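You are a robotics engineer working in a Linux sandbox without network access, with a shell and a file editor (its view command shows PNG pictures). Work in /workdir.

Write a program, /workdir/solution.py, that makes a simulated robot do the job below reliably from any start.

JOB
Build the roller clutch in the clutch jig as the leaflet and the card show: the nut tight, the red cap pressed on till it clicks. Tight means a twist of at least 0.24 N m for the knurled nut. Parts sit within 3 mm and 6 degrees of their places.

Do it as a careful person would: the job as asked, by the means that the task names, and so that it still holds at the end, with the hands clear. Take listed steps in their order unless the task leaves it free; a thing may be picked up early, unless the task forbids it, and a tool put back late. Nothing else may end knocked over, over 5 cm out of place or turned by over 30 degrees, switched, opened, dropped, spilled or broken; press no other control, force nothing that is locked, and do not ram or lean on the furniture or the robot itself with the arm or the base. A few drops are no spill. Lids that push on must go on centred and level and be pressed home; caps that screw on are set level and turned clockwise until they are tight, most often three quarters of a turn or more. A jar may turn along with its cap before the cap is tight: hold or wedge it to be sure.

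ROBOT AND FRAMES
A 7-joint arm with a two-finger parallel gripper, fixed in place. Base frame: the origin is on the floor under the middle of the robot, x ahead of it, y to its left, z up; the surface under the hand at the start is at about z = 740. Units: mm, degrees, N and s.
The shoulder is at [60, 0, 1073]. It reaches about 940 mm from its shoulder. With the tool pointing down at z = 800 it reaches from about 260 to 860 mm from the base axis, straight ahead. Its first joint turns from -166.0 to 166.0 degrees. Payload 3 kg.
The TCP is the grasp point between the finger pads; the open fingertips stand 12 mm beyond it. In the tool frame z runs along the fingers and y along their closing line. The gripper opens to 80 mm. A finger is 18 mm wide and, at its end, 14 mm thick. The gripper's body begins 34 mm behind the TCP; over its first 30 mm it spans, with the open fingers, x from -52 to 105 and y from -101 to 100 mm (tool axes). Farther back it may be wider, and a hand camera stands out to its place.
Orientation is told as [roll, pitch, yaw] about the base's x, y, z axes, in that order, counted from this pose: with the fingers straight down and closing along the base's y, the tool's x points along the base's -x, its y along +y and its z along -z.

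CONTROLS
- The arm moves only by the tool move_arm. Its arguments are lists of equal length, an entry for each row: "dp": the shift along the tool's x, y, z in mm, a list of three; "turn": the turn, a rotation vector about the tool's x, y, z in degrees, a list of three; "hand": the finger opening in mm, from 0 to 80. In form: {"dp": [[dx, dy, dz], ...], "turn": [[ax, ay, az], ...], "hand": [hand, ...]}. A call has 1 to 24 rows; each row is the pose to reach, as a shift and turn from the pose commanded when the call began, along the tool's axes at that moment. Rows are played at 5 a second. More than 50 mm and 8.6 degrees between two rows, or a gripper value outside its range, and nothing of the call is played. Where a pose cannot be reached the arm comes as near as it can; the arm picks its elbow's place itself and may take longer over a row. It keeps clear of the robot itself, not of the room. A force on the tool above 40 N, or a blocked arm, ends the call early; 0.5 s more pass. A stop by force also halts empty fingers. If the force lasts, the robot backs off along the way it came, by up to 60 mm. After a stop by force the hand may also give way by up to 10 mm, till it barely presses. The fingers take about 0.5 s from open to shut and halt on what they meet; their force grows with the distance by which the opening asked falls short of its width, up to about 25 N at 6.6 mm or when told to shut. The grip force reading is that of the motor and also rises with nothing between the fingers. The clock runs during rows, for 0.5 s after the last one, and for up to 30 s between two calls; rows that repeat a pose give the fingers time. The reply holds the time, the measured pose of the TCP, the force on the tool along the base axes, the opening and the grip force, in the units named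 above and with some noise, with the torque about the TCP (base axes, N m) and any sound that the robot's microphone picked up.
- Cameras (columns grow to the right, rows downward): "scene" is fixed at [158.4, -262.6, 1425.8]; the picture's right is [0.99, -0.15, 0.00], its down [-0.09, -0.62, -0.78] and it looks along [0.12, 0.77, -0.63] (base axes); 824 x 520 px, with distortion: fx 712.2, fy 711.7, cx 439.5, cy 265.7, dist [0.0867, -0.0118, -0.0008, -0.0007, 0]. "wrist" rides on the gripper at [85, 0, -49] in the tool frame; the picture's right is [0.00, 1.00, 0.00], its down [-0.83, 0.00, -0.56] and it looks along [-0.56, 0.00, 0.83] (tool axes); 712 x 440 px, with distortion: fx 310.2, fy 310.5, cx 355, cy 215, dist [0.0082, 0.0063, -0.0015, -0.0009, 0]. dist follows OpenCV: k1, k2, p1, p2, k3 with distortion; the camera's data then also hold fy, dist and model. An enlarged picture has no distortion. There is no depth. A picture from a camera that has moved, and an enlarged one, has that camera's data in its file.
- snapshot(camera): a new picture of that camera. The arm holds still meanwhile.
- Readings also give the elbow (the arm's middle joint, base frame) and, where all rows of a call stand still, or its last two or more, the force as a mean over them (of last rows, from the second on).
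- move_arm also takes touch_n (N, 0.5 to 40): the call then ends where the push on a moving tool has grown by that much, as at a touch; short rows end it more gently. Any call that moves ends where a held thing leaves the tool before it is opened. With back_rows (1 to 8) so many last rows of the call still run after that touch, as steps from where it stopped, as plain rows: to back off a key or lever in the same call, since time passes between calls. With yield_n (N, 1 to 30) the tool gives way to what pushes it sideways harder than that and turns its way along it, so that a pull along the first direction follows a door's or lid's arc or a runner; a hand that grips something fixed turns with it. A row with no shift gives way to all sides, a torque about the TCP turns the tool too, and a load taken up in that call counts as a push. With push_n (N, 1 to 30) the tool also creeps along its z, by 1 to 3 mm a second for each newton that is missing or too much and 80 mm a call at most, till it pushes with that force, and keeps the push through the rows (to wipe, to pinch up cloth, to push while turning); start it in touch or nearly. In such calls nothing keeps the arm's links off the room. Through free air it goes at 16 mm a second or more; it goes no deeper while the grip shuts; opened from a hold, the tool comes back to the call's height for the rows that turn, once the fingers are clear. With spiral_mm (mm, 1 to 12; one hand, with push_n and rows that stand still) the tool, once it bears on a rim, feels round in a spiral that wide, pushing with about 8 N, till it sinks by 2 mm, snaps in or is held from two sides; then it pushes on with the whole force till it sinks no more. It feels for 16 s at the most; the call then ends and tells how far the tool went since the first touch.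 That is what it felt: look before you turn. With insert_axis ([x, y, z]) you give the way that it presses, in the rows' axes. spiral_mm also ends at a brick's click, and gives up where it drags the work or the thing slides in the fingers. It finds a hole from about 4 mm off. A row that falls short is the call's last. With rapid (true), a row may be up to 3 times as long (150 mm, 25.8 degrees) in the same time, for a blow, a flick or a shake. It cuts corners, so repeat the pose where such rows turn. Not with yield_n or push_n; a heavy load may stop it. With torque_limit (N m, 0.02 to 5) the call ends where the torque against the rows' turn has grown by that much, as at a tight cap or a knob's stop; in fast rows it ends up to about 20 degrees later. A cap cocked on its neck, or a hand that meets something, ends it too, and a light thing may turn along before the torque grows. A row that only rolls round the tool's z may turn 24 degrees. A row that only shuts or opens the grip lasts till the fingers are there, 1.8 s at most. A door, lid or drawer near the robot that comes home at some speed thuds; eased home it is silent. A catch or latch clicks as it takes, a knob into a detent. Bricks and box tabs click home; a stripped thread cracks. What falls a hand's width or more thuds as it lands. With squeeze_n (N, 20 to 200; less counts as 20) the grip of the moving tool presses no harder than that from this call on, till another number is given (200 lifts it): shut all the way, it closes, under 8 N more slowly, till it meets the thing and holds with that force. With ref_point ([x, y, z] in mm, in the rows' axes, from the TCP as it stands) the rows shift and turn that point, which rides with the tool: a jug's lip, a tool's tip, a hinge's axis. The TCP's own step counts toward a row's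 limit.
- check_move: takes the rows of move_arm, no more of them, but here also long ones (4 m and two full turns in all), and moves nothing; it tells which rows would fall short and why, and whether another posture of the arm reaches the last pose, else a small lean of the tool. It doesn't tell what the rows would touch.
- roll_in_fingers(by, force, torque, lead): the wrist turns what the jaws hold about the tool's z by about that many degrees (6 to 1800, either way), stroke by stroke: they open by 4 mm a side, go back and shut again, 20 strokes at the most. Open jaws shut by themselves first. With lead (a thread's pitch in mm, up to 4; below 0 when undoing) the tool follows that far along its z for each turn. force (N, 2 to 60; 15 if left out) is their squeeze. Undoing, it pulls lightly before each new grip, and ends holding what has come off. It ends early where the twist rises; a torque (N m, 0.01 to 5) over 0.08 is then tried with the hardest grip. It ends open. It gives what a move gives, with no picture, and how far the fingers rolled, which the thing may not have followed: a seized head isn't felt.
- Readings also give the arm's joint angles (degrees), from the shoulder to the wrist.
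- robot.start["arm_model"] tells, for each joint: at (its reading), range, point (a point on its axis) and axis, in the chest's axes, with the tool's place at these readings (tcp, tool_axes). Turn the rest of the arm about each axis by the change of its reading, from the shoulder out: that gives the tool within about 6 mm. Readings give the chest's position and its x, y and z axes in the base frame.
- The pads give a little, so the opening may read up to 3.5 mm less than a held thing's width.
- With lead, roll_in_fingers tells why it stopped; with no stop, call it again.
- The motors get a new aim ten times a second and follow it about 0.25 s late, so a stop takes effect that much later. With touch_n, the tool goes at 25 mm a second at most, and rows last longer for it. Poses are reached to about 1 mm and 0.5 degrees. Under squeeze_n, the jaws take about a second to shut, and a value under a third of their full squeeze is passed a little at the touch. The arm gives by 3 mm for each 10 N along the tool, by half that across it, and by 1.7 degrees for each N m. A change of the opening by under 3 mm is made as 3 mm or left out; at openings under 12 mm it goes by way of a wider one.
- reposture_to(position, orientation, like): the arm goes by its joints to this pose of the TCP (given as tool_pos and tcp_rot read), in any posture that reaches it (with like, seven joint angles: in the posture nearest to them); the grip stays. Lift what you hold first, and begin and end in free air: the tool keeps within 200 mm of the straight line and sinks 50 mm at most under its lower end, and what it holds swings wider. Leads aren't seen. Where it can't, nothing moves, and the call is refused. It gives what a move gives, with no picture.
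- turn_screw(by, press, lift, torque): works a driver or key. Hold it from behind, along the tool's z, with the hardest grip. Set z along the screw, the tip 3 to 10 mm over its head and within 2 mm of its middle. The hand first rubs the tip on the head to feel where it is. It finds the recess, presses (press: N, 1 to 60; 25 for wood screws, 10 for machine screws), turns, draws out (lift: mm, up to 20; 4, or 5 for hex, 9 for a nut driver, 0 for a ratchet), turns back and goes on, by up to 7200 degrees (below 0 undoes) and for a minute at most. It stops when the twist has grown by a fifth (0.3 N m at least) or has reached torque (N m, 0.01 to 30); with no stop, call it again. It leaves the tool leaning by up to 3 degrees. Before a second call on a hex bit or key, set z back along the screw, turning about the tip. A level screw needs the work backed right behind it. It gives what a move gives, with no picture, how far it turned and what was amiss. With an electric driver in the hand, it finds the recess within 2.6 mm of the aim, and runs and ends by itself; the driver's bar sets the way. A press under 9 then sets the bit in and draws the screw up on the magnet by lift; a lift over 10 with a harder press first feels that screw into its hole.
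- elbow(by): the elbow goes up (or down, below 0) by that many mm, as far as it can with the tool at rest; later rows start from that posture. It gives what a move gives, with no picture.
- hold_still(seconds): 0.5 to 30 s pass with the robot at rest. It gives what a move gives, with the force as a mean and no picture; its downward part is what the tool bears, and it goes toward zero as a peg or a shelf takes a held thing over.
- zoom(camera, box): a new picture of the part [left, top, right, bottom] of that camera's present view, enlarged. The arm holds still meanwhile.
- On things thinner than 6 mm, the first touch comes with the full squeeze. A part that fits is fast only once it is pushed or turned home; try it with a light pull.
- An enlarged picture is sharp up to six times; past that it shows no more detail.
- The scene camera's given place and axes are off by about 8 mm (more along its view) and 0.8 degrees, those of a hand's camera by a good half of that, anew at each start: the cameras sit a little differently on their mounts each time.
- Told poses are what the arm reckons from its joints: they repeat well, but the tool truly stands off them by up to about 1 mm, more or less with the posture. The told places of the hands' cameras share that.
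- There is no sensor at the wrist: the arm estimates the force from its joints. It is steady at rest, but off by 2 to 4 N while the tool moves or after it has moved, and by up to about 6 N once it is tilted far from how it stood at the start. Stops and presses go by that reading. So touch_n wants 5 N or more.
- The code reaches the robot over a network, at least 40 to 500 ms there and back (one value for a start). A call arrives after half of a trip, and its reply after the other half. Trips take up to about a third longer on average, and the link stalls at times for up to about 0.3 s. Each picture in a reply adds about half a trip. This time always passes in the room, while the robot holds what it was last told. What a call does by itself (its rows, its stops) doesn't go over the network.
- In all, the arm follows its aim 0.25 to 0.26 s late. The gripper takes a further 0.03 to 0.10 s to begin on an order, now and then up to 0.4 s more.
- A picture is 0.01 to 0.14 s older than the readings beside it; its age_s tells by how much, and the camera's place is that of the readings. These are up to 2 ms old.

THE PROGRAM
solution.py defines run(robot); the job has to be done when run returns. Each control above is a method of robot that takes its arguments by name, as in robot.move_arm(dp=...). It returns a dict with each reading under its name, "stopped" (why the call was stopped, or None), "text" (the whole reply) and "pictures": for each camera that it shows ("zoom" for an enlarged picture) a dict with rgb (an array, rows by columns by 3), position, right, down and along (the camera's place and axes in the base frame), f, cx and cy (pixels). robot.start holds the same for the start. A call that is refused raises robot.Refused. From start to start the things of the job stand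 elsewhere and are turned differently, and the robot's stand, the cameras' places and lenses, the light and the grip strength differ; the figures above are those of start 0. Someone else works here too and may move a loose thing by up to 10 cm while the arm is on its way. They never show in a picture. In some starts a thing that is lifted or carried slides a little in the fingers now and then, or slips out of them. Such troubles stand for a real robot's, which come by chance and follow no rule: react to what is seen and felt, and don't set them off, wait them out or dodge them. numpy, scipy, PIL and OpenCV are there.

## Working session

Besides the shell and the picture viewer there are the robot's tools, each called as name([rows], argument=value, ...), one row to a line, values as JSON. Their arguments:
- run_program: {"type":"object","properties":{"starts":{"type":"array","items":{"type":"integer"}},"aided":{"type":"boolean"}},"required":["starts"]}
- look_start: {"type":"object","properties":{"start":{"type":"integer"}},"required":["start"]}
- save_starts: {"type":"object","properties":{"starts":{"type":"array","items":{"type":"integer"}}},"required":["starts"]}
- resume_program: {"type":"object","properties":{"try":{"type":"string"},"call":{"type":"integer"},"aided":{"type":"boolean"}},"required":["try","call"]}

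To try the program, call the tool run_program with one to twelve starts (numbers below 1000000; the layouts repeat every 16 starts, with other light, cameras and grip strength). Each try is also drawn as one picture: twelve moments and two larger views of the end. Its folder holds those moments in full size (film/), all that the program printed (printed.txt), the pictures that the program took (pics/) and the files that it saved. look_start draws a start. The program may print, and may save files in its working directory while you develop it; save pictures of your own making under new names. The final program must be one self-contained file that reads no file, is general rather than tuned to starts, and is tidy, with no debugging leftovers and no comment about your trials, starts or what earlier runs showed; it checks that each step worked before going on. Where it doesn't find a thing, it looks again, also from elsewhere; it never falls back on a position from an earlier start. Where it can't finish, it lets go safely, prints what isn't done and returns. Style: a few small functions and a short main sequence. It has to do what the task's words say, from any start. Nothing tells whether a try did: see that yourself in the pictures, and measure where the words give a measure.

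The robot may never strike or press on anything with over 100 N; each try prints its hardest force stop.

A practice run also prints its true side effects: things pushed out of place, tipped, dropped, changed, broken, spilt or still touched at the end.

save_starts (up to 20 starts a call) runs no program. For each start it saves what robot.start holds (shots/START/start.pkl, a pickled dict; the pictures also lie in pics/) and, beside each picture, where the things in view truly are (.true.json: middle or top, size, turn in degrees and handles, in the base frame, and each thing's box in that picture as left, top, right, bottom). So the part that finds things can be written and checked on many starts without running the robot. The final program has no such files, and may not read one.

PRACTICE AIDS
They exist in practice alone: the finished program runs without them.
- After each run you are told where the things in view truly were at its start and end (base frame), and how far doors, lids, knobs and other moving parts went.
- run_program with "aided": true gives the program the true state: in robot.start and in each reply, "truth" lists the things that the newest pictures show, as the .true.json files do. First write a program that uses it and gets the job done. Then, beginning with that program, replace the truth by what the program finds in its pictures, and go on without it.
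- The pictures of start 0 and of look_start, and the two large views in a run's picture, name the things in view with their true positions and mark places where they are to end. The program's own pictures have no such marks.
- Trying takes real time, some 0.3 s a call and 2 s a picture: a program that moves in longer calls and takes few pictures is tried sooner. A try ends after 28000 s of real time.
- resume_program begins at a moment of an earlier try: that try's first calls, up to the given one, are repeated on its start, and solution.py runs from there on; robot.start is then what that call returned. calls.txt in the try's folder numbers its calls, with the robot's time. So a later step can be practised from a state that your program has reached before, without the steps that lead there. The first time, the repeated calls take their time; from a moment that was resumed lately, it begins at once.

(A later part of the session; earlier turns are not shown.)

```bash
cd /workdir/dev; cat p6_bench.py
```

```text
# ---------------------------------------------------------------- room for the hand

def patch(xs, ys, z):
    """Points at most 7 mm apart on a rectangle across the tool's z."""
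    return np.array(list(itertools.product(*[np.linspace(a, b, int(abs(b - a) / 7) + 2) for a, b in (xs, ys)], [z])))


def hand_points(opening):
    """The underside of the hand: fingers, body, connector, camera and wrist."""
    fingers = [patch((-9, 9), (side * opening / 2, side * (opening / 2 + thickness)), z)
               for side in (1, -1) for z, thickness in ((FINGERTIP, 14), (-4, 14), (-18, 24))]
    return np.vstack([*fingers, patch((-21, 21), (-101, 101), -34), patch((72, 112), (-15, 15), -34),
                      *[patch((-52, -28), (-17, 17), z) for z in (-38, -52, -66)], patch((-30, 30), (-86, -86), -130),
                      rings((55, -100), (55, -200), (60, -300))[::8, :3]])


class Bench:
    """What is known of the bench: the jig, the parts built in, the loose ones and the free ground."""

    def __init__(self, arm, jig):
        self.arm, self.stack, self.loose, self.balked = arm, [jig], [], []
        self.table, self.plan = jig.frame[2, 3], Plan(jig.frame[:3, 3])
        self.free = np.zeros((Plan.COUNT, Plan.COUNT), bool)
        self.elbow_room = None

    def others(self, part=None):
        return [other for other in self.stack + self.loose if other is not part]

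    def built(self, kind):
        return [part for part in self.stack if part.kind.name == kind.name]

    def handedness(self):
        return next((star.kind.hand for star in self.built(STARS[0])), 1)

    def missing(self, kind):
        return (sum(k.name == kind.name for k in SEQUENCE)
                > sum(part.kind.name == kind.name for part in self.others()))

    def survey(self):
        middle = self.stack[0].point()
        for turn, farther in ((0, -110), (-26, -30), (0, 110), (26, -30)):
            for point, radius in self.scan(overhead(bearing(middle) + turn, apart(middle, SHOULDER) + farther), middle):
                self.identify(point, radius)

    def scan(self, viewpoint, near):
        """Looks down on the bench and drops the parts that have gone. Then yields, the nearest first,
        each spot that no known part accounts for."""
        self.arm.hop(viewpoint, hand=80)
        picture = self.arm.snapshot()
        bare = self.plan.bare(picture)
        self.loose = [part for part in self.loose if bare[self.plan.hidden(picture, [part], 0)].mean() < 0.9]
        spots = self.plan.spots(picture, bare, self.others())
        for point, radius in sorted(spots, key=lambda spot: apart(spot[0], near)):
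            if any(map(self.missing, KINDS)) and not self.plan.read(self.plan.hidden(picture, self.others()), point):
                yield point, radius
        self.free |= bare | self.plan.hidden(picture, self.others(), 8)
        self.elbow_room = self.plan.clearance(self.free)

    def identify(self, point, radius, sought=None):
        """Looks from where the hand is for an upright part at this spot. Returns whether it has noted one.

        A part that is being sought may have fallen askew, so it is left for a closer look.
        """
        kinds = [kind for kind in KINDS if 0.6 * kind.radius - 2 < radius < 1.3 * kind.radius + 5]
        if not kinds:
            return False
        picture = self.arm.close_up(point, max(kind.extent for kind in kinds) + 18)
        slant = (picture.eye - point) * (1, 1, 0) / (picture.eye - point)[2]
        part = clearest(measure(picture, Part(kind, pose(point + 0.6 * min(kind.height, 20) * slant)),
                                (10, 10, 0, 0, 0, 45 * kind.square), self.others()) for kind in kinds)
        if part.score > 0.45 and part.kind.name != sought and self.possible(part, 2.5) and colour_fits([picture], part):
            self.loose.append(part)
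        return part in self.loose

    def look_round(self, name, point, span, heights=(0,)):
        """Looks from three sides for a part within span of the point, at these heights over it."""
        kinds, pictures, asides = [kind for kind in KINDS if kind.name == name], [], np.arange(-180, 180, 30)
        self.arm.unwind()
        for turn, pitch, distance in ((0, 24, 170), (-90, 0, 115), (90, 0, 115)):
            frames = [facing(point, distance, bearing(point) + turn + aside, pitch) for aside in asides]
            self.travel(frames[self.easiest(frames, 0.15 * np.abs(asides), hand_points(80))], hand=80)
            pictures.append(self.arm.close_up(point, span + kinds[0].extent + 0.8 * max(heights)))
        return fallen(pictures, kinds, point, span, heights, self.others(), self.possible)

    def locate(self, kind, point, span):
        """The best fit for a part that may lie anyhow, and on anything, within span of the point."""
        heaps = [part.point(1)[2] - self.table for part in self.others() if apart(part.point(), point) < span + 10]
        heights = np.arange(0, max(heaps, default=0) + 15, 28)
        point = point * (1, 1, 0) + UP * (self.table + min(kind.radius, kind.height / 2) + heights.mean())
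        part = self.look_round(kind.name, point, span, heights - heights.mean())
        if part and 0.18 < part.score < 0.6 and span > 2 * kind.extent:
            part = self.look_round(kind.name, part.point(), 8)
        if not part:
            return None
        if part.tilt < 5:
            part.frame = pose(part.point() - UP * kind.height / 2, yaw_of(part.frame))
        height = (part.point(0)[2] if part.standing else part.outline()[:, 2].min()) - self.table
        return replace(part, frame=shifted(part.frame, -UP * height * (height < 2)))

    def possible(self, part, tolerance):
        """Whether a part can lie so, with the bench and the known parts where they are."""
        points = part.outline()
        return (points[:, 2].min() > self.table - tolerance
                and all(other.distance(points).min() > -tolerance for other in self.stack)
                and all(np.linalg.norm(other.point() - part.point()) > 8 for other in self.loose))

    def arrivals(self, kind, viewpoint, near):
        """Scans the bench and notes the upright parts. Yields the spots on what was free ground before,
        where a part of this kind may have fallen."""
        for point, radius in self.scan(viewpoint, near):
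            fresh = self.plan.read(self.plan.depth(self.free), point) > 3 + radius / 2
            if not self.identify(point, radius, kind.name if fresh else None) and fresh and radius < kind.extent + 8:
                yield point

    def find(self, kind, near):
        """A loose part of this kind. If one is missing, it looks again: first near, then all over."""
        middle = self.stack[0].point()
        views = [overhead(bearing(near), apart(near, SHOULDER))]
        views += [overhead(bearing(middle) + turn, reach) for reach in (560, 440) for turn in (0, -25, 25, -45)]
        for viewpoint in views:
            if not self.missing(kind):
                break
            places, fits = [(point, 10 + 0.7 * kind.extent) for point in self.arrivals(kind, viewpoint, near)], []
            for point, span in places[:3] + [(near, 55), (middle, 65)] * (viewpoint is views[0]):
                if self.missing(kind) and all(part.score < 0.45 for part in fits):
                    with contextlib.suppress(OutOfReach):
                        fits += filter(None, [self.locate(kind, point, span)])
            if fits and clearest(fits).score > 0.27:
                self.loose.append(clearest(fits))
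                break
        for part in self.loose[::-1]:
            if part.kind.name == kind.name:
                return part
        raise Unfinished(f"the {kind.name} was not found")

    def open_ground(self):
        """A few places within easy reach that have most room around them."""
        points = self.plan.points[::15, ::15].reshape(-1, 3)
        room = np.min([self.plan.read(self.plan.depth(self.free), points),
                       *[apart(points, part.point()) - part.kind.radius for part in self.others()]], 0)
        handy = carried(pose(SHOULDER, bearing(self.stack[0].point())), (450, 0, 0))
        return points[np.argsort(0.08 * apart(points, handy) - np.minimum(room, 70))[:12:2]]

    def room(self, frames, points):
        """For each pose, how far its points keep from the bench and the parts, from the foot of whatever else
        stands on the bench, and from the faces of such things if they lean back like the leaflet."""
        frames = np.array(frames)
        points = points @ frames[:, :3, :3].transpose(0, 2, 1) + frames[:, None, :3, 3]
        height, corners = points[..., 2] - self.table, (points.min((0, 1)), points.max((0, 1)))
        gap = np.minimum(4 * height - 2, 50)
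        for part in self.others():
            if np.linalg.norm(np.clip(part.point(), *corners) - part.point()) < part.kind.extent + 20:
                gap = np.minimum(gap, part.distance(points))
        wall = np.maximum(self.plan.read(self.elbow_room, points), height - STAND)
        return gap.min(1), wall.min(1), (wall + 0.4 * height).min(1)

    def screened(self, part, eyes):
        """For each place of the camera, the share of the part's edges that other parts hide from it."""
        lines = np.linspace(part.outline()[::len(part.kind.edges) // 16], eyes[:, None], 20)
        return np.any([other.covers(lines) for other in self.others(part)], (0, 1)).mean(-1)

    def easiest(self, frames, costs, points):
        """The index of the reachable pose that leaves the hand most room, with its cost counted in."""
        gap, wall, face = self.room(frames, points)
        costs = (costs + np.array([strain(frame) for frame in frames]) + np.maximum(10 - gap, 0)
                 + 15 * np.maximum(4 - gap, 0) + 0.2 * np.maximum(25 - wall, 0) + 2 * np.maximum(12 - face, 0))
        for tried in self.balked:
            costs += [100 * (np.linalg.norm(way(tried, frame)) < 10) for frame in frames]
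        order = [index for index in np.argsort(costs) if gap[index] > 0 and face[index] > -5]
        for count in (15, 60):
            for index in order[:count]:
                if self.arm.reaches(frames[index]):
                    return index
            self.arm.retreat()
        raise OutOfReach("a place is out of reach")

    def route(self, goal, points):
        """The lowest way to the goal on which these points of the hand keep clear."""
        for height in [*np.arange(max(self.arm.aim[2, 3], goal[2, 3]), CEILING, 15), CEILING]:
            start, end = raised(self.arm.aim, height), raised(goal, height)
            for turn_first in (None, True, False):
                middle = swing(start, end, 2)[0]
                if turn_first is not None:
                    middle[:3, :3] = (end if turn_first else start)[:3, :3]
                path = [start, *swing(start, middle, 12), *swing(middle, end, 12)]
                gap, wall, _ = self.room(path, points)
                if height >= CEILING or (gap.min() > 15 and wall.min() > min(20, wall[0], wall[-1]) - 4):
                    return [*path[::3], goal]

    def travel(self, goal, hand=None):
        """Takes the hand and what it holds to the goal; if it does not get there, by a higher way."""
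        arm, points = self.arm, hand_points(self.arm.hand if hand is None else hand)
        if arm.held:
            points = np.vstack([points, carried(arm.held.frame, arm.held.kind.edges[::4, :3])])
        for _ in range(2):
            arm.move(*self.route(goal, points), hand=hand, step=25 if arm.held else 45, rest=1)
            if np.abs(way(arm.frame, goal)).max() < 3:
                return
            arm.rise(CEILING)
        raise OutOfReach("the way is blocked")
```

```bash
cd /workdir/dev; cat p7_job.py
```

```text
# ---------------------------------------------------------------- picking a part

def toppled(part):
    return part.kind.neck and 45 < part.tilt < 135


def standing_holds(part):
    """Ways to grip a part from its top: the tool's pose, the width between the fingers and a cost."""
    kind = part.kind
    frame = part.turned((180, 0, 0)).frame if part.frame[2, 2] < 0 and (kind.reversible or kind.neck) else part.frame
    for yaw, lean, side in itertools.product(range(0, 360, 90 if kind.square else 15), LEANS,
                                             (1, -1) if kind.aside else (1,)):
        height = kind.tips + 3 + 9 * abs(np.sin(np.radians(lean)))
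        tool = frame @ tool_pose(UP * height, yaw, lean) @ pose((0, side * kind.aside, 3 - FINGERTIP))
        yield tool, kind.width, 0.4 * abs(lean) + 2 * (lean != 0) + 60 * abs(tool[2, 1]) + 2 * lean * (part.tilt > 90)


def lying_holds(part):
    """Ways to grip a toppled part: best leaning toward its top so as to stand it up, or else just to move it."""
    kind, (height, width), floor = part.kind, part.kind.neck, part.outline()[:, 2].min()
    for axis in [part.frame[:3, 2], -part.frame[:3, 2]][:1 + kind.reversible]:
        neck, heading = part.point() + (height - kind.height / 2) * axis, np.degrees(np.arctan2(-axis[1], -axis[0]))
        grips = [(neck, turn, 0, width) for turn in (0, 180, 25, -25, 155, -155)]
        if kind is not SHAFT:
            grips += [(part.point(), turn, aside, kind.height) for turn in (90, -90) for aside in (0, 6, -6)]
        for (point, turn, aside, across), pitch in itertools.product(grips, (-22, -16, -8, 0, 8, 16, 32, 44)):
            tip = carried(pose(point, heading + turn), (aside, 0, -4))
            tip[2] = max(tip[2], floor + 1.2 + 9 * abs(np.sin(np.radians(pitch))))
            tool = tool_pose(tip, heading + turn, pitch) @ pose((0, 0, -FINGERTIP))
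            moving = 70 + 0.3 * abs(pitch) + abs(aside) + 20 * bool(turn % 90)
            if part.distance(carried(tool, hand_points(across + 12))).min() > 0.5:
                yield tool, across, 3 * (22 + pitch) if turn == 0 and pitch < -8 else moving


def best_hold(bench, part):
    """The grip with most room and a clear view: the tool's pose in the part's frame, and the width."""
    tools, widths, costs = zip(*(lying_holds(part) if toppled(part) else standing_holds(part)))
    eyes = (np.array(tools) @ bench.arm.camera)[:, :3, 3] + UP * HOVER
    costs = np.array(costs) + 40 * bench.screened(part, eyes) * part.standing
    index = bench.easiest(tools, costs, np.array([hand_points(width + 12) for width in widths]))
    return np.linalg.inv(part.frame) @ tools[index], widths[index]


def sight(bench, part, span):
    """Measures a standing part anew. Returns the picture, or None if the part is not there."""
    picture = bench.arm.close_up(part.point(), part.kind.extent + span)
    spans = (span, span, 0, 0, 0, span * part.kind.square)
    seen = clearest(measure(picture, replace(part, kind=kind), spans, bench.others())
                    for kind in KINDS if kind.name == part.kind.name)
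    if seen.score < 0.4:
        return None
    part.kind, part.frame = seen.kind, seen.frame
    return picture


def approach(bench, part, hold, width):
    """Brings the open fingers over the part, measuring it on the way. Returns whether it is there."""
    bench.travel(shifted(part.frame @ hold, UP * 75), hand=80)
    if part.standing and not (far := sight(bench, part, 8)):
        return False
    bench.arm.move(shifted(part.frame @ hold, UP * HOVER), hand=width + 12, rest=1)
    if part.standing:
        if not (near := sight(bench, part, 3)):
            bench.balked.append(part.frame @ hold)
            return False
        part.frame = fitted([far, near], [part], (2, 2, 0.5, 0, 0, 2 * part.kind.square), bench.others())[0].frame
    return True


def take(bench, part):
    """Grips a loose part. Returns whether it is in the fingers."""
    arm, (hold, width) = bench.arm, best_hold(bench, part)
    if not approach(bench, part, hold, width):
        return False
    goal = part.frame @ hold
    if arm.move(goal, step=6, touch_n=8) and arm.frame[2, 3] > goal[2, 3] + 2:
        bench.balked.append(goal)
        return False
    arm.grip(0, squeeze_n=part.kind.squeeze)
    if not width - 4 < arm.opening < width + 2:
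        arm.grip(width + 12)
        return False
    held = np.linalg.inv(hold) @ pose(yaw=yaw_of(hold) if part.standing else 0)
    held[[0, 2], 3] = (np.linalg.inv(arm.frame) @ part.frame)[[0, 2], 3]
    arm.held, arm.width = Part(part.kind, held), width
    return True


def stances(held, points):
    """The tool's poses, at each pitch that clears the ground, with the held part resting at the origin."""
    for pitch in sorted(range(-24, 91, 2), key=abs):
        part = Part(held.kind, tool_pose((0, 0, 0), 0, pitch) @ held.frame)
        tool = tool_pose(-part.point() * (1, 1, 0) - UP * part.outline()[:, 2].min(), 0, pitch)
        if carried(tool, points)[:, 2].min() > 0.6 or pitch == 0:
            yield tool, Part(held.kind, tool @ held.frame)


def set_down(bench):
    """Stands the held part on open ground, or else lays it where it can be stood up next. Returns where."""
    arm, points = bench.arm, hand_points(bench.arm.width + 12)
    tool, part = min(stances(arm.held, points),
                     key=lambda stance: round(min(3 * stance[1].tilt, 80 + abs(90 - stance[1].tilt))))
    grip = next(lying_holds(part))[0] if toppled(part) else tool
    spots = [pose(place, bearing(place) + turn) for place in bench.open_ground() for turn in range(-180, 180, 30)]
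    both = np.vstack([points, carried(np.linalg.inv(tool) @ grip, points)])
    frames = [shifted(spot @ tool, UP * 3) for spot in spots]
    spot = spots[bench.easiest(frames, [strain(spot @ grip) for spot in spots], both)]
    bench.travel(shifted(spot @ tool, UP * 20))
    arm.move(shifted(spot @ tool, -UP), step=2, touch_n=6)
    arm.release(12)
    arm.move(shifted(arm.aim, UP * 75), step=15)
    return spot[:3, 3]


# ---------------------------------------------------------------- building a part in

def places_of(bench, kind):
    """The free places where a part of this kind belongs."""
    host = bench.stack[0] if kind is SHAFT else bench.built(STARS[0] if kind in BAYS else SHAFT)[0]
    frame = host.frame @ pose((0, 0, kind.seat - host.kind.seat))
    if kind not in BAYS:
        return [frame]
    x, y = BAYS[kind]
    bays = [frame @ pose(yaw=90 * k) @ pose((x, y * bench.handedness(), 0)) for k in range(4)]
    return [bay for bay in bays if all(apart(bay[:3, 3], part.point()) > 10 for part in bench.built(kind))]


def in_place(bench, part):
    """The part at the height of its seat if it has come to stand in its place, or else None."""
    for place in places_of(bench, part.kind):
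        off, turn = part.frame[:3, 3] - place[:3, 3], wrapped(yaw_of(place) - yaw_of(part.frame), 90)
        if part.standing and max(np.hypot(*off[:2]), abs(off[2])) < 3 and abs(turn) * part.kind.square < 5:
            return replace(part, frame=shifted(part.frame, -UP * off[2]))
    return None


def review(bench, picture, hiding=()):
    """Shifts the jig and all in it to where this picture shows them."""
    for part, seen in zip(bench.stack, fitted([picture], bench.stack, (1, 1, 1, 0, 0, 0.2), [*bench.loose, *hiding])):
        part.frame = seen.frame


def clear_height(bench, frame, kind):
    """How far over this pose the fingers have room to let go of a part."""
    gaps = bench.room([shifted(frame, UP * height) for height in range(20)], hand_points(kind.width + 6))[0]
    return np.argmax(np.append(gaps > 0.6, True))


def best_attitude(bench, held):
    """The held part's attitude in its place that lets the hand come lowest and leaves it most room.

    A spring that lands askew rebounds the other way, so it leans away from the tooth, which then catches it.
    """
    lean = pose(roll=SPRING_LEAN * bench.handedness() * (held.kind is SPRING))
    turns = [lean @ pose(yaw=turn) for turn in range(0, 360, 90 if held.kind.square else 15)]
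    frames = [places_of(bench, held.kind)[0] @ turn @ np.linalg.inv(held.frame) for turn in turns]
    drops = np.array([clear_height(bench, frame, held.kind) for frame in frames])
    frames = [shifted(frame, UP * (drop + 10)) for frame, drop in zip(frames, drops)]
    return turns[bench.easiest(frames, 5.0 * drops, hand_points(held.kind.width + 6))]


def check_hold(arm):
    """Looks whether the held part has slid in the fingers, and allows for it."""
    part = Part(arm.held.kind, arm.frame @ arm.held.frame)
    picture = arm.close_up(part.point(), part.kind.extent + 8)
    seen = measure(picture, part, (0, 0, 7, 0, 0, 0), slack=(0.3, 0.3, 2, 2, 1, 0))
    if seen.score > 0.4 and np.abs(way(part.frame, seen.frame)[2]) > 1.5:
        arm.held.frame = np.linalg.inv(arm.frame) @ shifted(part.frame, UP * (seen.point() - part.point()))


def lower(arm, goal, heading):
    """Goes down by touch. From a rim it lifts and tries again a little aside, first along this heading.
    Returns whether it got down."""
    arm.move(goal, step=5, touch_n=7)
    around = [(1, angle) for angle in range(60, 360, 60) if angle % 180] + [(2, angle) for angle in range(30, 360, 30)]
    for radius, angle in [(1, 0), (1, 180), (2, 0), *around]:
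        if arm.frame[2, 3] < goal[2, 3] + 3:
            return True
        aside, lifted = shifted(goal, carried(pose(yaw=heading + angle), (radius, 0, 0))), arm.frame[2, 3] + 2.5
        arm.move(raised(arm.aim, lifted), raised(aside, lifted), rest=1)
        arm.move(aside, step=2.5, touch_n=10)
    return arm.frame[2, 3] < goal[2, 3] + 3


def set_in(bench):
    """Carries the held part to its place and lets go there. Returns it as it should then sit,
    or None, with the part still held, if it does not go in."""
    arm, held, kind = bench.arm, bench.arm.held, bench.arm.held.kind
    attitude, place = best_attitude(bench, held), places_of(bench, kind)[0]
    entry = max(part.point(1)[2] for part in bench.stack if kind not in BAYS or part.kind is not SHAFT) - place[2, 3]

    def tool_at(height):
        return places_of(bench, kind)[0] @ pose(UP * height) @ attitude @ np.linalg.inv(held.frame)

    bench.travel(tool_at(entry + 16))
    review(bench, arm.close_up(bench.stack[0].point(1), 85), [Part(kind, arm.frame @ held.frame)])
    check_hold(arm)
    drop = clear_height(bench, tool_at(0), kind)
    arm.move(tool_at(entry + 5), rest=1)
    if lower(arm, tool_at(drop or -0.7), yaw_of(place)):
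        arm.release(6)
    arm.move(raised(arm.aim, tool_at(entry + 85)[2, 3]), step=25)
    return None if arm.held else Part(kind, places_of(bench, kind)[0] @ pose(yaw=yaw_of(attitude)))


def inspect(bench, new):
    """Measures everything in the jig anew, and adds the new part if it sits in its place."""
    arm = bench.arm
    arm.grip(80)
    picture = arm.close_up(bench.stack[0].point(1.5), 68)
    review(bench, picture, [new])
    bench.stack.append(new)
    for part in bench.stack[:0:-1]:
        span = 2.5 if part is new else 1
        seen = measure(picture, part, (span, span, 0, 0, 0, 4 * (part.kind in STARS)), bench.others(part),
                       slack=(1, 1, 0, 0, 0, 1.0 * part.kind.square))
        if seen.score > 0.35:
            part.frame = seen.frame
        part.score = seen.score
    if new.score <= 0.35:
        bench.stack.remove(new)
    return new in bench.stack


def bring(bench, part):
    """Takes a loose part to its place. Returns it as it should then sit, or None, and where it was left."""
    if seated := in_place(bench, part):
        return seated, seated.point()
    try:
        if not take(bench, part):
            return None, part.point()
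        if part.standing and (seated := set_in(bench)):
            return seated, seated.point()
        return None, set_down(bench)
    except Dropped:
        return None, bench.arm.frame[:3, 3]


def build_in(bench, kind):
    """Finds a part of this kind and builds it in, starting over where it is moved, slips or jams."""
    near = bench.stack[0].point()
    for _ in range(12):
        part = bench.find(kind, near)
        bench.arm.unwind()
        bench.loose.remove(part)
        seated, near = bring(bench, part)
        if seated and inspect(bench, seated):
            return
    raise Unfinished(f"the {kind.name} does not go in")


# ---------------------------------------------------------------- the nut and the cap

def over_axis(bench, height):
    """The upright tool pose on the shaft's axis with the fingertips this high over the bench."""
    point = carried(bench.built(SHAFT)[0].frame, UP * (height + FINGERTIP - SHAFT.seat))
    return tool_pose(point, bearing(point) + 90)


def run_nut_down(bench):
    arm, foot = bench.arm, NUT.seat
    for _ in range(12):
        arm.hop(over_axis(bench, foot + 2), hand=47)
        stopped = arm.call("roll_in_fingers", by=360, force=15, torque=0.3, lead=PITCH)
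        foot = max(NUT_HOME, foot - PITCH * arm.reply.get("fingers rolled", 0) / 360)
        if stopped and foot < NUT_HOME + 2:
            return


def torque_nut(bench):
    """Turns the nut until the twist has twice risen to the limit. Returns whether it did."""
    arm, firm = bench.arm, 0
    for _ in range(16):
        arm.hop(over_axis(bench, NUT_HOME + 1.5), hand=47)
        arm.grip(0)
        firm += "torque" in (arm.move(*[arm.aim @ pose(yaw=2 * k) for k in range(1, 21)], torque_limit=0.36) or "")
        arm.grip(47)
        if firm == 2:
            return True
    return False


def tighten_nut(bench):
    arm = bench.arm
    bench.travel(over_axis(bench, 125), hand=47)
    review(bench, arm.close_up(bench.stack[0].point(1), 85))
    run_nut_down(bench)
    firm = torque_nut(bench)
    arm.move(over_axis(bench, 115))
    nut = bench.stack.pop()
    if not (inspect(bench, replace(nut, frame=shifted(nut.frame, UP * (NUT_HOME - NUT.seat)))) and firm):
        raise Unfinished("the nut is not tight")


def press_cap(bench):
    arm = bench.arm
    bench.travel(over_axis(bench, 125), hand=0)
    for force in (15, 22, 30):
        arm.move(over_axis(bench, CAP.seat + CAP.height + 3), rest=1)
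        arm.move(over_axis(bench, CAP.seat + CAP.height - 12), step=1.5, touch_n=force)
        if any("snap" in sound or "click" in sound for sound in arm.heard):
            return
    raise Unfinished("the cap did not click")


# ---------------------------------------------------------------- the job

def assemble(bench):
    bench.survey()
    for kind in SEQUENCE:
        bench.arm.heard.clear()
        build_in(bench, kind)
        if kind is NUT:
            tighten_nut(bench)
    press_cap(bench)


def give_up(bench, reason):
    """Tells what is left to do, and puts down what is in the fingers: on open ground, or else where it is."""
    left = [kind.name for kind in SEQUENCE[len(bench.stack) - 1:]]
    print(f"Not done: {reason}." + f" Not built in: {', '.join(left)}." * bool(left))
    arm = bench.arm
    with contextlib.suppress(Unfinished):
        if arm.held:
            set_down(bench)
    with contextlib.suppress(Unfinished):
        if arm.held:
            arm.move(shifted(arm.aim, UP * (bench.table - arm.aim[2, 3])), step=4, touch_n=6)
            arm.release(12)


def run(robot):
    arm = Arm(robot)
    jig = find_jig(arm)
    if not jig:
        print("Not done: the jig was not found, so nothing is built.")
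        return
    bench = Bench(arm, jig)
    try:
        assemble(bench)
        print("The clutch is built: the nut is tight and the cap has clicked.")
    except (Unfinished, robot.Refused) as reason:
        give_up(bench, reason)
    arm.rise(bench.table + 220, step=25)
```

run_program(starts=[10,26,58,42,1,3,5,7,9,12,14,16], aided=true)

```text
start 10: the program ran to its end; ended at 266 s after 186 calls; force stops 0; side effects: none; picture: runs/039_start10/film.png
truly, at the start (base frame, mm): clutch shaft middle [234.0, 563.0, 780.0], turned 50.0 degrees; bronze bush middle [87.0, 471.0, 744.0], turned -4.0 degrees; clutch drum middle [238.0, 769.0, 755.0], turned 31.0 degrees; cam star middle [97.0, 583.0, 750.0], turned -146.0 degrees; rubber spring middle [503.0, 567.0, 750.0], turned 156.0 degrees; steel roller middle [493.0, 402.0, 750.0], turned -93.0 degrees; rubber spring middle [452.0, 521.0, 750.0], turned -127.0 degrees; steel roller middle [403.0, 479.0, 750.0], turned -159.0 degrees; rubber spring middle [145.0, 526.0, 750.0], turned -15.0 degrees; steel roller middle [283.0, 371.0, 750.0], turned 45.0 degrees; rubber spring middle [531.0, 330.0, 750.0], turned 169.0 degrees; steel roller middle [429.0, 419.0, 750.0], turned 127.0 degrees; clutch cover middle [220.0, 414.0, 746.0], turned -93.0 degrees; knurled nut middle [450.0, 305.0, 745.0], turned -19.0 degrees; thread cap middle [570.0, 450.0, 747.0], turned -29.0 degrees
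truly, at the end (base frame, mm): clutch shaft middle [337.0, 515.0, 790.0], turned 45.0 degrees; clutch drum middle [336.0, 515.0, 788.0], turned -42.0 degrees; cam star middle [337.0, 515.0, 789.0], turned 135.0 degrees; rubber spring middle [324.0, 490.0, 788.0], turned -38.0 degrees; steel roller middle [493.0, 402.0, 750.0], turned -93.0 degrees; rubber spring middle [362.0, 501.0, 788.0], turned -156.0 degrees; steel roller middle [403.0, 479.0, 750.0], turned -159.0 degrees; rubber spring middle [312.0, 529.0, 788.0], turned 30.0 degrees; steel roller middle [283.0, 371.0, 750.0], turned 45.0 degrees; rubber spring middle [350.0, 542.0, 788.0], turned -162.0 degrees; steel roller middle [429.0, 419.0, 750.0], turned 127.0 degrees; clutch cover middle [220.0, 414.0, 746.0], turned -93.0 degrees; knurled nut middle [450.0, 305.0, 745.0], turned -19.0 degrees; thread cap middle [570.0, 450.0, 747.0], turned -29.0 degrees; clutch leaflet middle [549.0, 706.0, 873.0], turned -47.0 degrees

start 26: the program ran to its end; ended at 307 s after 198 calls; force stops 0; side effects: none; picture: runs/039_start26/film.png
truly, at the start (base frame, mm): clutch shaft middle [234.0, 563.0, 780.0], turned 50.0 degrees; bronze bush middle [87.0, 471.0, 744.0], turned -4.0 degrees; clutch drum middle [238.0, 768.0, 755.0], turned 31.0 degrees; cam star middle [97.0, 583.0, 750.0], turned -146.0 degrees; rubber spring middle [503.0, 567.0, 750.0], turned 156.0 degrees; steel roller middle [493.0, 402.0, 750.0], turned -93.0 degrees; rubber spring middle [452.0, 520.0, 750.0], turned -127.0 degrees; steel roller middle [403.0, 479.0, 750.0], turned -159.0 degrees; rubber spring middle [146.0, 526.0, 750.0], turned -15.0 degrees; steel roller middle [283.0, 371.0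, 750.0], turned 45.0 degrees; rubber spring middle [531.0, 330.0, 750.0], turned 169.0 degrees; steel roller middle [429.0, 419.0, 750.0], turned 127.0 degrees; clutch cover middle [220.0, 414.0, 746.0], turned -93.0 degrees; knurled nut middle [450.0, 305.0, 745.0], turned -19.0 degrees; thread cap middle [570.0, 450.0, 747.0], turned -29.0 degrees; grey plug middle [-120.0, 712.0, 747.0], turned -45.0 degrees
truly, at the end (base frame, mm): clutch shaft middle [338.0, 514.0, 790.0], turned 45.0 degrees; clutch drum middle [338.0, 514.0, 788.0], turned -45.0 degrees; cam star middle [338.0, 514.0, 789.0], turned 135.0 degrees; rubber spring middle [325.0, 487.0, 788.0], turned -40.0 degrees; steel roller middle [493.0, 402.0, 750.0], turned -93.0 degrees; rubber spring middle [363.0, 500.0, 788.0], turned -52.0 degrees; steel roller middle [403.0, 479.0, 750.0], turned -159.0 degrees; rubber spring middle [313.0, 528.0, 788.0], turned -91.0 degrees; steel roller middle [283.0, 371.0, 750.0], turned 45.0 degrees; rubber spring middle [351.0, 540.0, 788.0], turned -177.0 degrees; steel roller middle [429.0, 419.0, 750.0], turned 127.0 degrees; clutch cover middle [220.0, 414.0, 746.0], turned -93.0 degrees; knurled nut middle [450.0, 305.0, 745.0], turned -19.0 degrees; thread cap middle [570.0, 450.0, 747.0], turned -29.0 degrees; clutch leaflet middle [549.0, 706.0, 873.0], turned -47.0 degrees

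start 58: the program ran to its end; ended at 440 s after 244 calls; force stops 0; side effects: none; picture: runs/039_start58/film.png
truly, at the start (base frame, mm): clutch shaft middle [234.0, 563.0, 780.0], turned 50.0 degrees; bronze bush middle [87.0, 471.0, 744.0], turned -4.0 degrees; clutch drum middle [238.0, 768.0, 755.0], turned 31.0 degrees; cam star middle [97.0, 583.0, 750.0], turned -146.0 degrees; rubber spring middle [503.0, 567.0, 750.0], turned 156.0 degrees; steel roller middle [493.0, 402.0, 750.0], turned -93.0 degrees; rubber spring middle [452.0, 520.0, 750.0], turned -127.0 degrees; steel roller middle [403.0, 479.0, 750.0], turned -159.0 degrees; rubber spring middle [146.0, 526.0, 750.0], turned -15.0 degrees; steel roller middle [283.0, 371.0, 750.0], turned 45.0 degrees; rubber spring middle [531.0, 330.0, 750.0], turned 169.0 degrees; steel roller middle [429.0, 419.0, 750.0], turned 127.0 degrees; clutch cover middle [220.0, 414.0, 746.0], turned -93.0 degrees; knurled nut middle [450.0, 305.0, 745.0], turned -19.0 degrees; thread cap middle [570.0, 450.0, 747.0], turned -29.0 degrees
truly, at the end (base frame, mm): clutch shaft middle [338.0, 514.0, 790.0], turned 45.0 degrees; clutch drum middle [338.0, 515.0, 788.0], turned -44.0 degrees; cam star middle [338.0, 514.0, 789.0], turned 135.0 degrees; rubber spring middle [325.0, 489.0, 788.0], turned 24.0 degrees; steel roller middle [493.0, 402.0, 750.0], turned -93.0 degrees; rubber spring middle [363.0, 500.0, 788.0], turned -158.0 degrees; steel roller middle [403.0, 479.0, 750.0], turned -159.0 degrees; rubber spring middle [313.0, 527.0, 788.0], turned 30.0 degrees; steel roller middle [283.0, 371.0, 750.0], turned 45.0 degrees; rubber spring middle [351.0, 540.0, 788.0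], turned -177.0 degrees; steel roller middle [429.0, 419.0, 750.0], turned 127.0 degrees; clutch cover middle [220.0, 414.0, 746.0], turned -93.0 degrees; knurled nut middle [450.0, 305.0, 745.0], turned -19.0 degrees; thread cap middle [570.0, 450.0, 747.0], turned -29.0 degrees; clutch leaflet middle [549.0, 706.0, 873.0], turned -47.0 degrees
event: the rubber spring slipped out of the fingers

start 42: the program ran to its end; ended at 349 s after 216 calls; force stops 0; side effects: none; picture: runs/039_start42/film.png
truly, at the start (base frame, mm): clutch shaft middle [234.0, 563.0, 780.0], turned 50.0 degrees; bronze bush middle [87.0, 471.0, 744.0], turned -4.0 degrees; clutch drum middle [238.0, 768.0, 755.0], turned 31.0 degrees; cam star middle [97.0, 583.0, 750.0], turned -146.0 degrees; rubber spring middle [503.0, 567.0, 750.0], turned 156.0 degrees; steel roller middle [493.0, 402.0, 750.0], turned -93.0 degrees; rubber spring middle [452.0, 520.0, 750.0], turned -127.0 degrees; steel roller middle [403.0, 479.0, 750.0], turned -159.0 degrees; rubber spring middle [146.0, 526.0, 750.0], turned -15.0 degrees; steel roller middle [283.0, 371.0, 750.0], turned 45.0 degrees; rubber spring middle [531.0, 330.0, 750.0], turned 169.0 degrees; steel roller middle [429.0, 419.0, 750.0], turned 127.0 degrees; clutch cover middle [220.0, 414.0, 746.0], turned -93.0 degrees; knurled nut middle [450.0, 305.0, 745.0], turned -19.0 degrees; thread cap middle [570.0, 450.0, 747.0], turned -29.0 degrees; grey plug middle [-120.0, 712.0, 747.0], turned -45.0 degrees
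truly, at the end (base frame, mm): clutch shaft middle [337.0, 515.0, 790.0], turned 45.0 degrees; clutch drum middle [336.0, 515.0, 788.0], turned -44.0 degrees; cam star middle [337.0, 515.0, 789.0], turned 136.0 degrees; rubber spring middle [325.0, 488.0, 788.0], turned 156.0 degrees; steel roller middle [493.0, 402.0, 750.0], turned -93.0 degrees; rubber spring middle [363.0, 502.0, 788.0], turned -51.0 degrees; steel roller middle [403.0, 479.0, 750.0], turned -159.0 degrees; rubber spring middle [311.0, 528.0, 788.0], turned -90.0 degrees; steel roller middle [283.0, 371.0, 750.0], turned 45.0 degrees; rubber spring middle [350.0, 542.0, 788.0], turned 177.0 degrees; steel roller middle [429.0, 419.0, 750.0], turned 127.0 degrees; clutch cover middle [220.0, 414.0, 746.0], turned -93.0 degrees; knurled nut middle [450.0, 305.0, 745.0], turned -19.0 degrees; thread cap middle [570.0, 450.0, 747.0], turned -29.0 degrees; clutch leaflet middle [549.0, 706.0, 873.0], turned -47.0 degrees
event: the rubber spring slipped out of the fingers

start 1: the program ran to its end; ended at 265 s after 182 calls; force stops 0; side effects: none; picture: runs/039_start1/film.png
truly, at the start (base frame, mm): clutch shaft middle [236.0, 447.0, 780.0], turned -157.0 degrees; bronze bush middle [397.0, 637.0, 744.0], turned 156.0 degrees; clutch drum middle [-32.0, 764.0, 755.0], turned 92.0 degrees; cam star middle [176.0, 714.0, 750.0], turned -96.0 degrees; rubber spring middle [362.0, 540.0, 750.0], turned 96.0 degrees; steel roller middle [325.0, 350.0, 750.0], turned -110.0 degrees; rubber spring middle [270.0, 341.0, 750.0], turned 122.0 degrees; steel roller middle [545.0, 369.0, 750.0], turned 52.0 degrees; rubber spring middle [259.0, 685.0, 750.0], turned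 52.0 degrees; steel roller middle [339.0, 401.0, 750.0], turned 125.0 degrees; rubber spring middle [206.0, 368.0, 750.0], turned -75.0 degrees; steel roller middle [416.0, 432.0, 750.0], turned 169.0 degrees; clutch cover middle [94.0, 597.0, 746.0], turned 177.0 degrees; knurled nut middle [279.0, 738.0, 745.0], turned 6.0 degrees; thread cap middle [333.0, 476.0, 747.0], turned -159.0 degrees
truly, at the end (base frame, mm): clutch shaft middle [267.0, 585.0, 790.0], turned 135.0 degrees; clutch drum middle [268.0, 585.0, 788.0], turned 91.0 degrees; cam star middle [267.0, 585.0, 789.0], turned -134.0 degrees; rubber spring middle [253.0, 560.0, 788.0], turned 82.0 degrees; rubber spring middle [280.0, 610.0, 788.0], turned 92.0 degrees; steel roller middle [545.0, 369.0, 750.0], turned 52.0 degrees; rubber spring middle [293.0, 573.0, 788.0], turned 37.0 degrees; rubber spring middle [242.0, 598.0, 788.0], turned -29.0 degrees; clutch cover middle [94.0, 597.0, 746.0], turned 177.0 degrees; knurled nut middle [279.0, 738.0, 745.0], turned 6.0 degrees; clutch leaflet middle [477.0, 793.0, 873.0], turned -46.0 degrees; clutch card middle [171.0, 950.0, 829.0], turned -53.0 degrees

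start 3: the program ran to its end; ended at 254 s after 187 calls; force stops 0; side effects: none; picture: runs/039_start3/film.png
truly, at the start (base frame, mm): clutch shaft middle [372.0, 602.0, 780.0], turned -137.0 degrees; bronze bush middle [314.0, 341.0, 744.0], turned -142.0 degrees; clutch drum middle [121.0, 685.0, 755.0], turned -24.0 degrees; cam star middle [161.0, 531.0, 750.0], turned -45.0 degrees; rubber spring middle [453.0, 416.0, 750.0], turned 24.0 degrees; steel roller middle [505.0, 156.0, 750.0], turned 65.0 degrees; rubber spring middle [373.0, 377.0, 750.0], turned 81.0 degrees; steel roller middle [513.0, 635.0, 750.0], turned -180.0 degrees; rubber spring middle [291.0, 487.0, 750.0], turned 99.0 degrees; steel roller middle [351.0, 452.0, 750.0], turned 33.0 degrees; rubber spring middle [309.0, 446.0, 750.0], turned -149.0 degrees; steel roller middle [624.0, 450.0, 750.0], turned -104.0 degrees; clutch cover middle [546.0, 309.0, 746.0], turned -76.0 degrees; knurled nut middle [675.0, 422.0, 745.0], turned -139.0 degrees; thread cap middle [495.0, 452.0, 747.0], turned 138.0 degrees
truly, at the end (base frame, mm): clutch shaft middle [408.0, 514.0, 790.0], turned -135.0 degrees; clutch drum middle [407.0, 514.0, 788.0], turned -54.0 degrees; cam star middle [408.0, 514.0, 789.0], turned -45.0 degrees; rubber spring middle [435.0, 501.0, 788.0], turned 66.0 degrees; steel roller middle [505.0, 156.0, 750.0], turned 65.0 degrees; rubber spring middle [421.0, 540.0, 788.0], turned -119.0 degrees; steel roller middle [513.0, 635.0, 750.0], turned -180.0 degrees; rubber spring middle [394.0, 537.0, 784.0], turned 135.0 degrees; steel roller middle [351.0, 452.0, 750.0], turned 33.0 degrees; rubber spring middle [396.0, 488.0,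 788.0], turned -178.0 degrees; steel roller middle [624.0, 450.0, 750.0], turned -104.0 degrees; clutch cover middle [546.0, 309.0, 746.0], turned -76.0 degrees; knurled nut middle [675.0, 422.0, 745.0], turned -139.0 degrees; thread cap middle [495.0, 452.0, 747.0], turned 138.0 degrees; clutch leaflet middle [698.0, 686.0, 873.0], turned -46.0 degrees; clutch card middle [325.0, 862.0, 829.0], turned -28.0 degrees

start 5: the program ran to its end; ended at 277 s after 188 calls; force stops 0; side effects: none; picture: runs/039_start5/film.png
truly, at the start (base frame, mm): clutch shaft middle [593.0, 390.0, 780.0], turned 99.0 degrees; bronze bush middle [654.0, 275.0, 744.0], turned 104.0 degrees; clutch drum middle [537.0, 488.0, 755.0], turned 75.0 degrees; cam star middle [384.0, 427.0, 750.0], turned -62.0 degrees; rubber spring middle [444.0, 340.0, 750.0], turned -88.0 degrees; steel roller middle [535.0, 162.0, 750.0], turned 61.0 degrees; rubber spring middle [417.0, 132.0, 750.0], turned -144.0 degrees; steel roller middle [535.0, 65.0, 750.0], turned -32.0 degrees; rubber spring middle [511.0, 286.0, 750.0], turned 96.0 degrees; steel roller middle [418.0, 16.0, 750.0], turned 117.0 degrees; rubber spring middle [363.0, 185.0, 750.0], turned -56.0 degrees; steel roller middle [505.0, 350.0, 750.0], turned -180.0 degrees; clutch cover middle [616.0, 11.0, 746.0], turned 135.0 degrees; knurled nut middle [479.0, 151.0, 745.0], turned 168.0 degrees; thread cap middle [576.0, 273.0, 747.0], turned 41.0 degrees
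truly, at the end (base frame, mm): clutch shaft middle [502.0, 225.0, 790.0], turned 90.0 degrees; clutch drum middle [501.0, 224.0, 788.0], turned 42.0 degrees; cam star middle [501.0, 225.0, 789.0], turned -90.0 degrees; rubber spring middle [494.0, 253.0, 788.0], turned -93.0 degrees; steel roller middle [535.0, 162.0, 750.0], turned 61.0 degrees; rubber spring middle [473.0, 218.0, 788.0], turned -118.0 degrees; steel roller middle [535.0, 65.0, 750.0], turned -32.0 degrees; rubber spring middle [510.0, 198.0, 788.0], turned 95.0 degrees; steel roller middle [418.0, 16.0, 750.0], turned 117.0 degrees; rubber spring middle [529.0, 231.0, 788.0], turned -104.0 degrees; steel roller middle [505.0, 350.0, 750.0], turned -180.0 degrees; clutch cover middle [616.0, 11.0, 746.0], turned 135.0 degrees; knurled nut middle [479.0, 151.0, 745.0], turned 168.0 degrees; thread cap middle [576.0, 273.0, 747.0], turned 41.0 degrees; clutch leaflet middle [805.0, 209.0, 873.0], turned -92.0 degrees; clutch card middle [711.0, 552.0, 829.0], turned -127.0 degrees

start 7: the program ran to its end; ended at 358 s after 232 calls; force stops 0; side effects: none; picture: runs/039_start7/film.png
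truly, at the start (base frame, mm): clutch shaft middle [389.0, 314.0, 780.0], turned -45.0 degrees; bronze bush middle [409.0, 153.0, 744.0], turned 8.0 degrees; clutch drum middle [640.0, 298.0, 755.0], turned -79.0 degrees; cam star middle [511.0, 392.0, 750.0], turned 0.0 degrees; rubber spring middle [604.0, -149.0, 750.0], turned -53.0 degrees; steel roller middle [545.0, -114.0, 750.0], turned 93.0 degrees; rubber spring middle [545.0, 293.0, 750.0], turned -148.0 degrees; steel roller middle [672.0, -161.0, 750.0], turned -38.0 degrees; rubber spring middle [671.0, 10.0, 750.0], turned -137.0 degrees; steel roller middle [473.0, 163.0, 750.0], turned -177.0 degrees; rubber spring middle [635.0, -83.0, 750.0], turned -153.0 degrees; steel roller middle [616.0, 32.0, 750.0], turned 93.0 degrees; clutch cover middle [467.0, -57.0, 746.0], turned 22.0 degrees; knurled nut middle [677.0, 121.0, 745.0], turned -176.0 degrees; thread cap middle [631.0, 119.0, 747.0], turned -1.0 degrees; grey plug middle [369.0, 588.0, 747.0], turned -90.0 degrees
truly, at the end (base frame, mm): clutch shaft middle [552.0, 125.0, 790.0], turned -90.0 degrees; clutch drum middle [552.0, 126.0, 788.0], turned -93.0 degrees; cam star middle [552.0, 126.0, 789.0], turned 0.0 degrees; rubber spring middle [579.0, 119.0, 785.0], turned -13.0 degrees; steel roller middle [545.0, -114.0, 750.0], turned 93.0 degrees; rubber spring middle [524.0, 118.0, 788.0], turned 167.0 degrees; steel roller middle [672.0, -161.0, 750.0], turned -38.0 degrees; rubber spring middle [562.0, 98.0, 788.0], turned -62.0 degrees; steel roller middle [473.0, 163.0, 750.0], turned -177.0 degrees; rubber spring middle [543.0, 153.0, 788.0], turned -65.0 degrees; steel roller middle [616.0, 32.0, 750.0], turned 93.0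 degrees; clutch cover middle [467.0, -57.0, 746.0], turned 22.0 degrees; knurled nut middle [677.0, 121.0, 745.0], turned -176.0 degrees; thread cap middle [631.0, 119.0, 747.0], turned -1.0 degrees; clutch leaflet middle [852.0, 82.0, 873.0], turned -88.0 degrees

start 9: the program ran to its end; ended at 276 s after 187 calls; force stops 0; side effects: none; picture: runs/039_start9/film.png
truly, at the start (base frame, mm): clutch shaft middle [29.0, 557.0, 780.0], turned 165.0 degrees; bronze bush middle [158.0, 496.0, 744.0], turned 58.0 degrees; clutch drum middle [94.0, 829.0, 755.0], turned 132.0 degrees; cam star middle [131.0, 711.0, 750.0], turned 46.0 degrees; rubber spring middle [424.0, 337.0, 750.0], turned 114.0 degrees; steel roller middle [157.0, 427.0, 750.0], turned -35.0 degrees; rubber spring middle [359.0, 615.0, 750.0], turned -130.0 degrees; steel roller middle [328.0, 484.0, 750.0], turned -46.0 degrees; rubber spring middle [433.0, 515.0, 750.0], turned -92.0 degrees; steel roller middle [290.0, 660.0, 750.0], turned 86.0 degrees; rubber spring middle [245.0, 514.0, 750.0], turned 180.0 degrees; steel roller middle [359.0, 546.0, 750.0], turned -22.0 degrees; clutch cover middle [232.0, 784.0, 746.0], turned -134.0 degrees; knurled nut middle [305.0, 397.0, 745.0], turned 109.0 degrees; thread cap middle [332.0, 578.0, 747.0], turned 158.0 degrees
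truly, at the end (base frame, mm): clutch shaft middle [231.0, 620.0, 790.0], turned 135.0 degrees; clutch drum middle [231.0, 621.0, 788.0], turned 85.0 degrees; cam star middle [231.0, 621.0, 789.0], turned -45.0 degrees; rubber spring middle [244.0, 647.0, 788.0], turned 124.0 degrees; steel roller middle [157.0, 427.0, 750.0], turned -35.0 degrees; rubber spring middle [218.0, 595.0, 788.0], turned -143.0 degrees; steel roller middle [328.0, 484.0, 750.0], turned -46.0 degrees; rubber spring middle [218.0, 644.0, 786.0], turned 43.0 degrees; steel roller middle [290.0, 660.0, 750.0], turned 86.0 degrees; rubber spring middle [258.0, 608.0, 788.0], turned -135.0 degrees; clutch cover middle [232.0, 784.0, 746.0], turned -134.0 degrees; knurled nut middle [305.0, 397.0, 745.0], turned 109.0 degrees; thread cap middle [332.0, 578.0, 747.0], turned 158.0 degrees; clutch leaflet middle [464.0, 825.0, 873.0], turned -48.0 degrees; clutch card middle [154.0, 1010.0, 829.0], turned -65.0 degrees

start 12: the program ran to its end; ended at 206 s after 148 calls; force stops 0; side effects: none; picture: runs/039_start12/film.png
truly, at the start (base frame, mm): clutch shaft middle [235.0, 407.0, 780.0], turned -110.0 degrees; bronze bush middle [56.0, 729.0, 744.0], turned 167.0 degrees; clutch drum middle [359.0, 725.0, 755.0], turned -129.0 degrees; cam star middle [140.0, 614.0, 750.0], turned -137.0 degrees; rubber spring middle [438.0, 601.0, 750.0], turned -101.0 degrees; steel roller middle [316.0, 484.0, 750.0], turned 26.0 degrees; rubber spring middle [387.0, 475.0, 750.0], turned 65.0 degrees; steel roller middle [403.0, 243.0, 750.0], turned 81.0 degrees; rubber spring middle [498.0, 467.0, 750.0], turned 67.0 degrees; steel roller middle [317.0, 659.0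, 750.0], turned 27.0 degrees; rubber spring middle [384.0, 407.0, 750.0], turned 171.0 degrees; steel roller middle [449.0, 677.0, 750.0], turned -159.0 degrees; clutch cover middle [558.0, 525.0, 746.0], turned 20.0 degrees; knurled nut middle [361.0, 343.0, 745.0], turned -152.0 degrees; thread cap middle [256.0, 500.0, 747.0], turned -96.0 degrees
truly, at the end (base frame, mm): clutch shaft middle [373.0, 549.0, 790.0], turned -135.0 degrees; bronze bush middle [373.0, 549.0, 774.0], turned 121.0 degrees; clutch drum middle [403.0, 752.0, 755.0], turned -121.0 degrees; cam star middle [140.0, 614.0, 750.0], turned -137.0 degrees; rubber spring middle [438.0, 601.0, 750.0], turned -101.0 degrees; steel roller middle [316.0, 484.0, 750.0], turned 26.0 degrees; rubber spring middle [387.0, 475.0, 750.0], turned 65.0 degrees; steel roller middle [403.0, 243.0, 750.0], turned 81.0 degrees; rubber spring middle [498.0, 467.0, 750.0], turned 67.0 degrees; steel roller middle [317.0, 659.0, 750.0], turned 27.0 degrees; rubber spring middle [384.0, 407.0, 750.0], turned 171.0 degrees; steel roller middle [449.0, 677.0, 750.0], turned -159.0 degrees; clutch cover middle [558.0, 525.0, 746.0], turned 20.0 degrees; knurled nut middle [361.0, 343.0, 745.0], turned -152.0 degrees; thread cap middle [256.0, 500.0, 747.0], turned -96.0 degrees
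 easiest
    raise OutOfReach("a place is out of reach")
clutch.OutOfReach: a place is out of reach

start 14: the program ran to its end; ended at 242 s after 188 calls; force stops 0; side effects: none; picture: runs/039_start14/film.png
truly, at the start (base frame, mm): clutch shaft middle [33.0, 653.0, 780.0], turned -35.0 degrees; bronze bush middle [101.0, 527.0, 744.0], turned 139.0 degrees; clutch drum middle [269.0, 332.0, 755.0], turned -128.0 degrees; cam star middle [188.0, 606.0, 750.0], turned 63.0 degrees; rubber spring middle [446.0, 231.0, 750.0], turned -134.0 degrees; steel roller middle [357.0, 265.0, 750.0], turned -32.0 degrees; rubber spring middle [294.0, 253.0, 750.0], turned 116.0 degrees; steel roller middle [356.0, 631.0, 750.0], turned 94.0 degrees; rubber spring middle [381.0, 592.0, 750.0], turned -73.0 degrees; steel roller middle [366.0, 374.0, 750.0], turned -53.0 degrees; rubber spring middle [372.0, 538.0, 750.0], turned -148.0 degrees; steel roller middle [485.0, 332.0, 750.0], turned -152.0 degrees; clutch cover middle [410.0, 429.0, 746.0], turned 42.0 degrees; knurled nut middle [512.0, 467.0, 745.0], turned 63.0 degrees; thread cap middle [298.0, 205.0, 747.0], turned -85.0 degrees
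truly, at the end (base frame, mm): clutch shaft middle [302.0, 479.0, 790.0], turned -45.0 degrees; clutch drum middle [301.0, 479.0, 788.0], turned -129.0 degrees; cam star middle [302.0, 479.0, 789.0], turned 45.0 degrees; rubber spring middle [315.0, 505.0, 788.0], turned -119.0 degrees; steel roller middle [357.0, 265.0, 750.0], turned -32.0 degrees; rubber spring middle [276.0, 493.0, 788.0], turned 71.0 degrees; steel roller middle [356.0, 631.0, 750.0], turned 94.0 degrees; rubber spring middle [289.0, 453.0, 788.0], turned -57.0 degrees; steel roller middle [366.0, 374.0, 750.0], turned -53.0 degrees; rubber spring middle [328.0, 465.0, 788.0], turned 153.0 degrees; steel roller middle [485.0, 332.0, 750.0], turned -152.0 degrees; clutch cover middle [410.0, 429.0, 746.0], turned 42.0 degrees; knurled nut middle [512.0, 467.0, 745.0], turned 63.0 degrees; thread cap middle [298.0, 205.0, 747.0], turned -85.0 degrees; clutch leaflet middle [552.0, 658.0, 873.0], turned -49.0 degrees; clutch card middle [339.0, 895.0, 829.0], turned -53.0 degrees

start 16: the program ran to its end; ended at 268 s after 190 calls; force stops 0; side effects: none; picture: runs/039_start16/film.png
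truly, at the start (base frame, mm): clutch shaft middle [299.0, 643.0, 780.0], turned -70.0 degrees; bronze bush middle [333.0, 444.0, 744.0], turned -131.0 degrees; clutch drum middle [83.0, 576.0, 755.0], turned 132.0 degrees; cam star middle [72.0, 732.0, 750.0], turned 7.0 degrees; rubber spring middle [373.0, 621.0, 750.0], turned 81.0 degrees; steel roller middle [361.0, 397.0, 750.0], turned -53.0 degrees; rubber spring middle [51.0, 445.0, 750.0], turned -104.0 degrees; steel roller middle [412.0, 373.0, 750.0], turned -90.0 degrees; rubber spring middle [336.0, 261.0, 750.0], turned -22.0 degrees; steel roller middle [397.0, 194.0, 750.0], turned -89.0 degrees; rubber spring middle [397.0, 243.0, 750.0], turned -163.0 degrees; steel roller middle [212.0, 370.0, 750.0], turned 84.0 degrees; clutch cover middle [474.0, 435.0, 746.0], turned 82.0 degrees; knurled nut middle [219.0, 427.0, 745.0], turned 121.0 degrees; thread cap middle [391.0, 539.0, 747.0], turned -135.0 degrees; clutch card middle [176.0, 831.0, 829.0], turned -45.0 degrees
truly, at the end (base frame, mm): clutch shaft middle [267.0, 514.0, 790.0], turned -45.0 degrees; clutch drum middle [267.0, 514.0, 788.0], turned 117.0 degrees; cam star middle [267.0, 514.0, 789.0], turned 46.0 degrees; rubber spring middle [294.0, 501.0, 788.0], turned -173.0 degrees; steel roller middle [361.0, 397.0, 750.0], turned -53.0 degrees; rubber spring middle [254.0, 487.0, 788.0], turned -166.0 degrees; steel roller middle [412.0, 373.0, 750.0], turned -90.0 degrees; rubber spring middle [253.0, 537.0, 784.0], turned -44.0 degrees; steel roller middle [397.0, 194.0, 750.0], turned -89.0 degrees; rubber spring middle [282.0, 539.0, 788.0], turned 17.0 degrees; steel roller middle [212.0, 370.0, 750.0], turned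 84.0 degrees; clutch cover middle [474.0, 435.0, 746.0], turned 82.0 degrees; knurled nut middle [219.0, 427.0, 745.0], turned 121.0 degrees; thread cap middle [391.0, 539.0, 747.0], turned -135.0 degrees; clutch leaflet middle [508.0, 720.0, 873.0], turned -49.0 degrees; clutch card middle [176.0, 831.0, 829.0], turned -45.0 degrees
```

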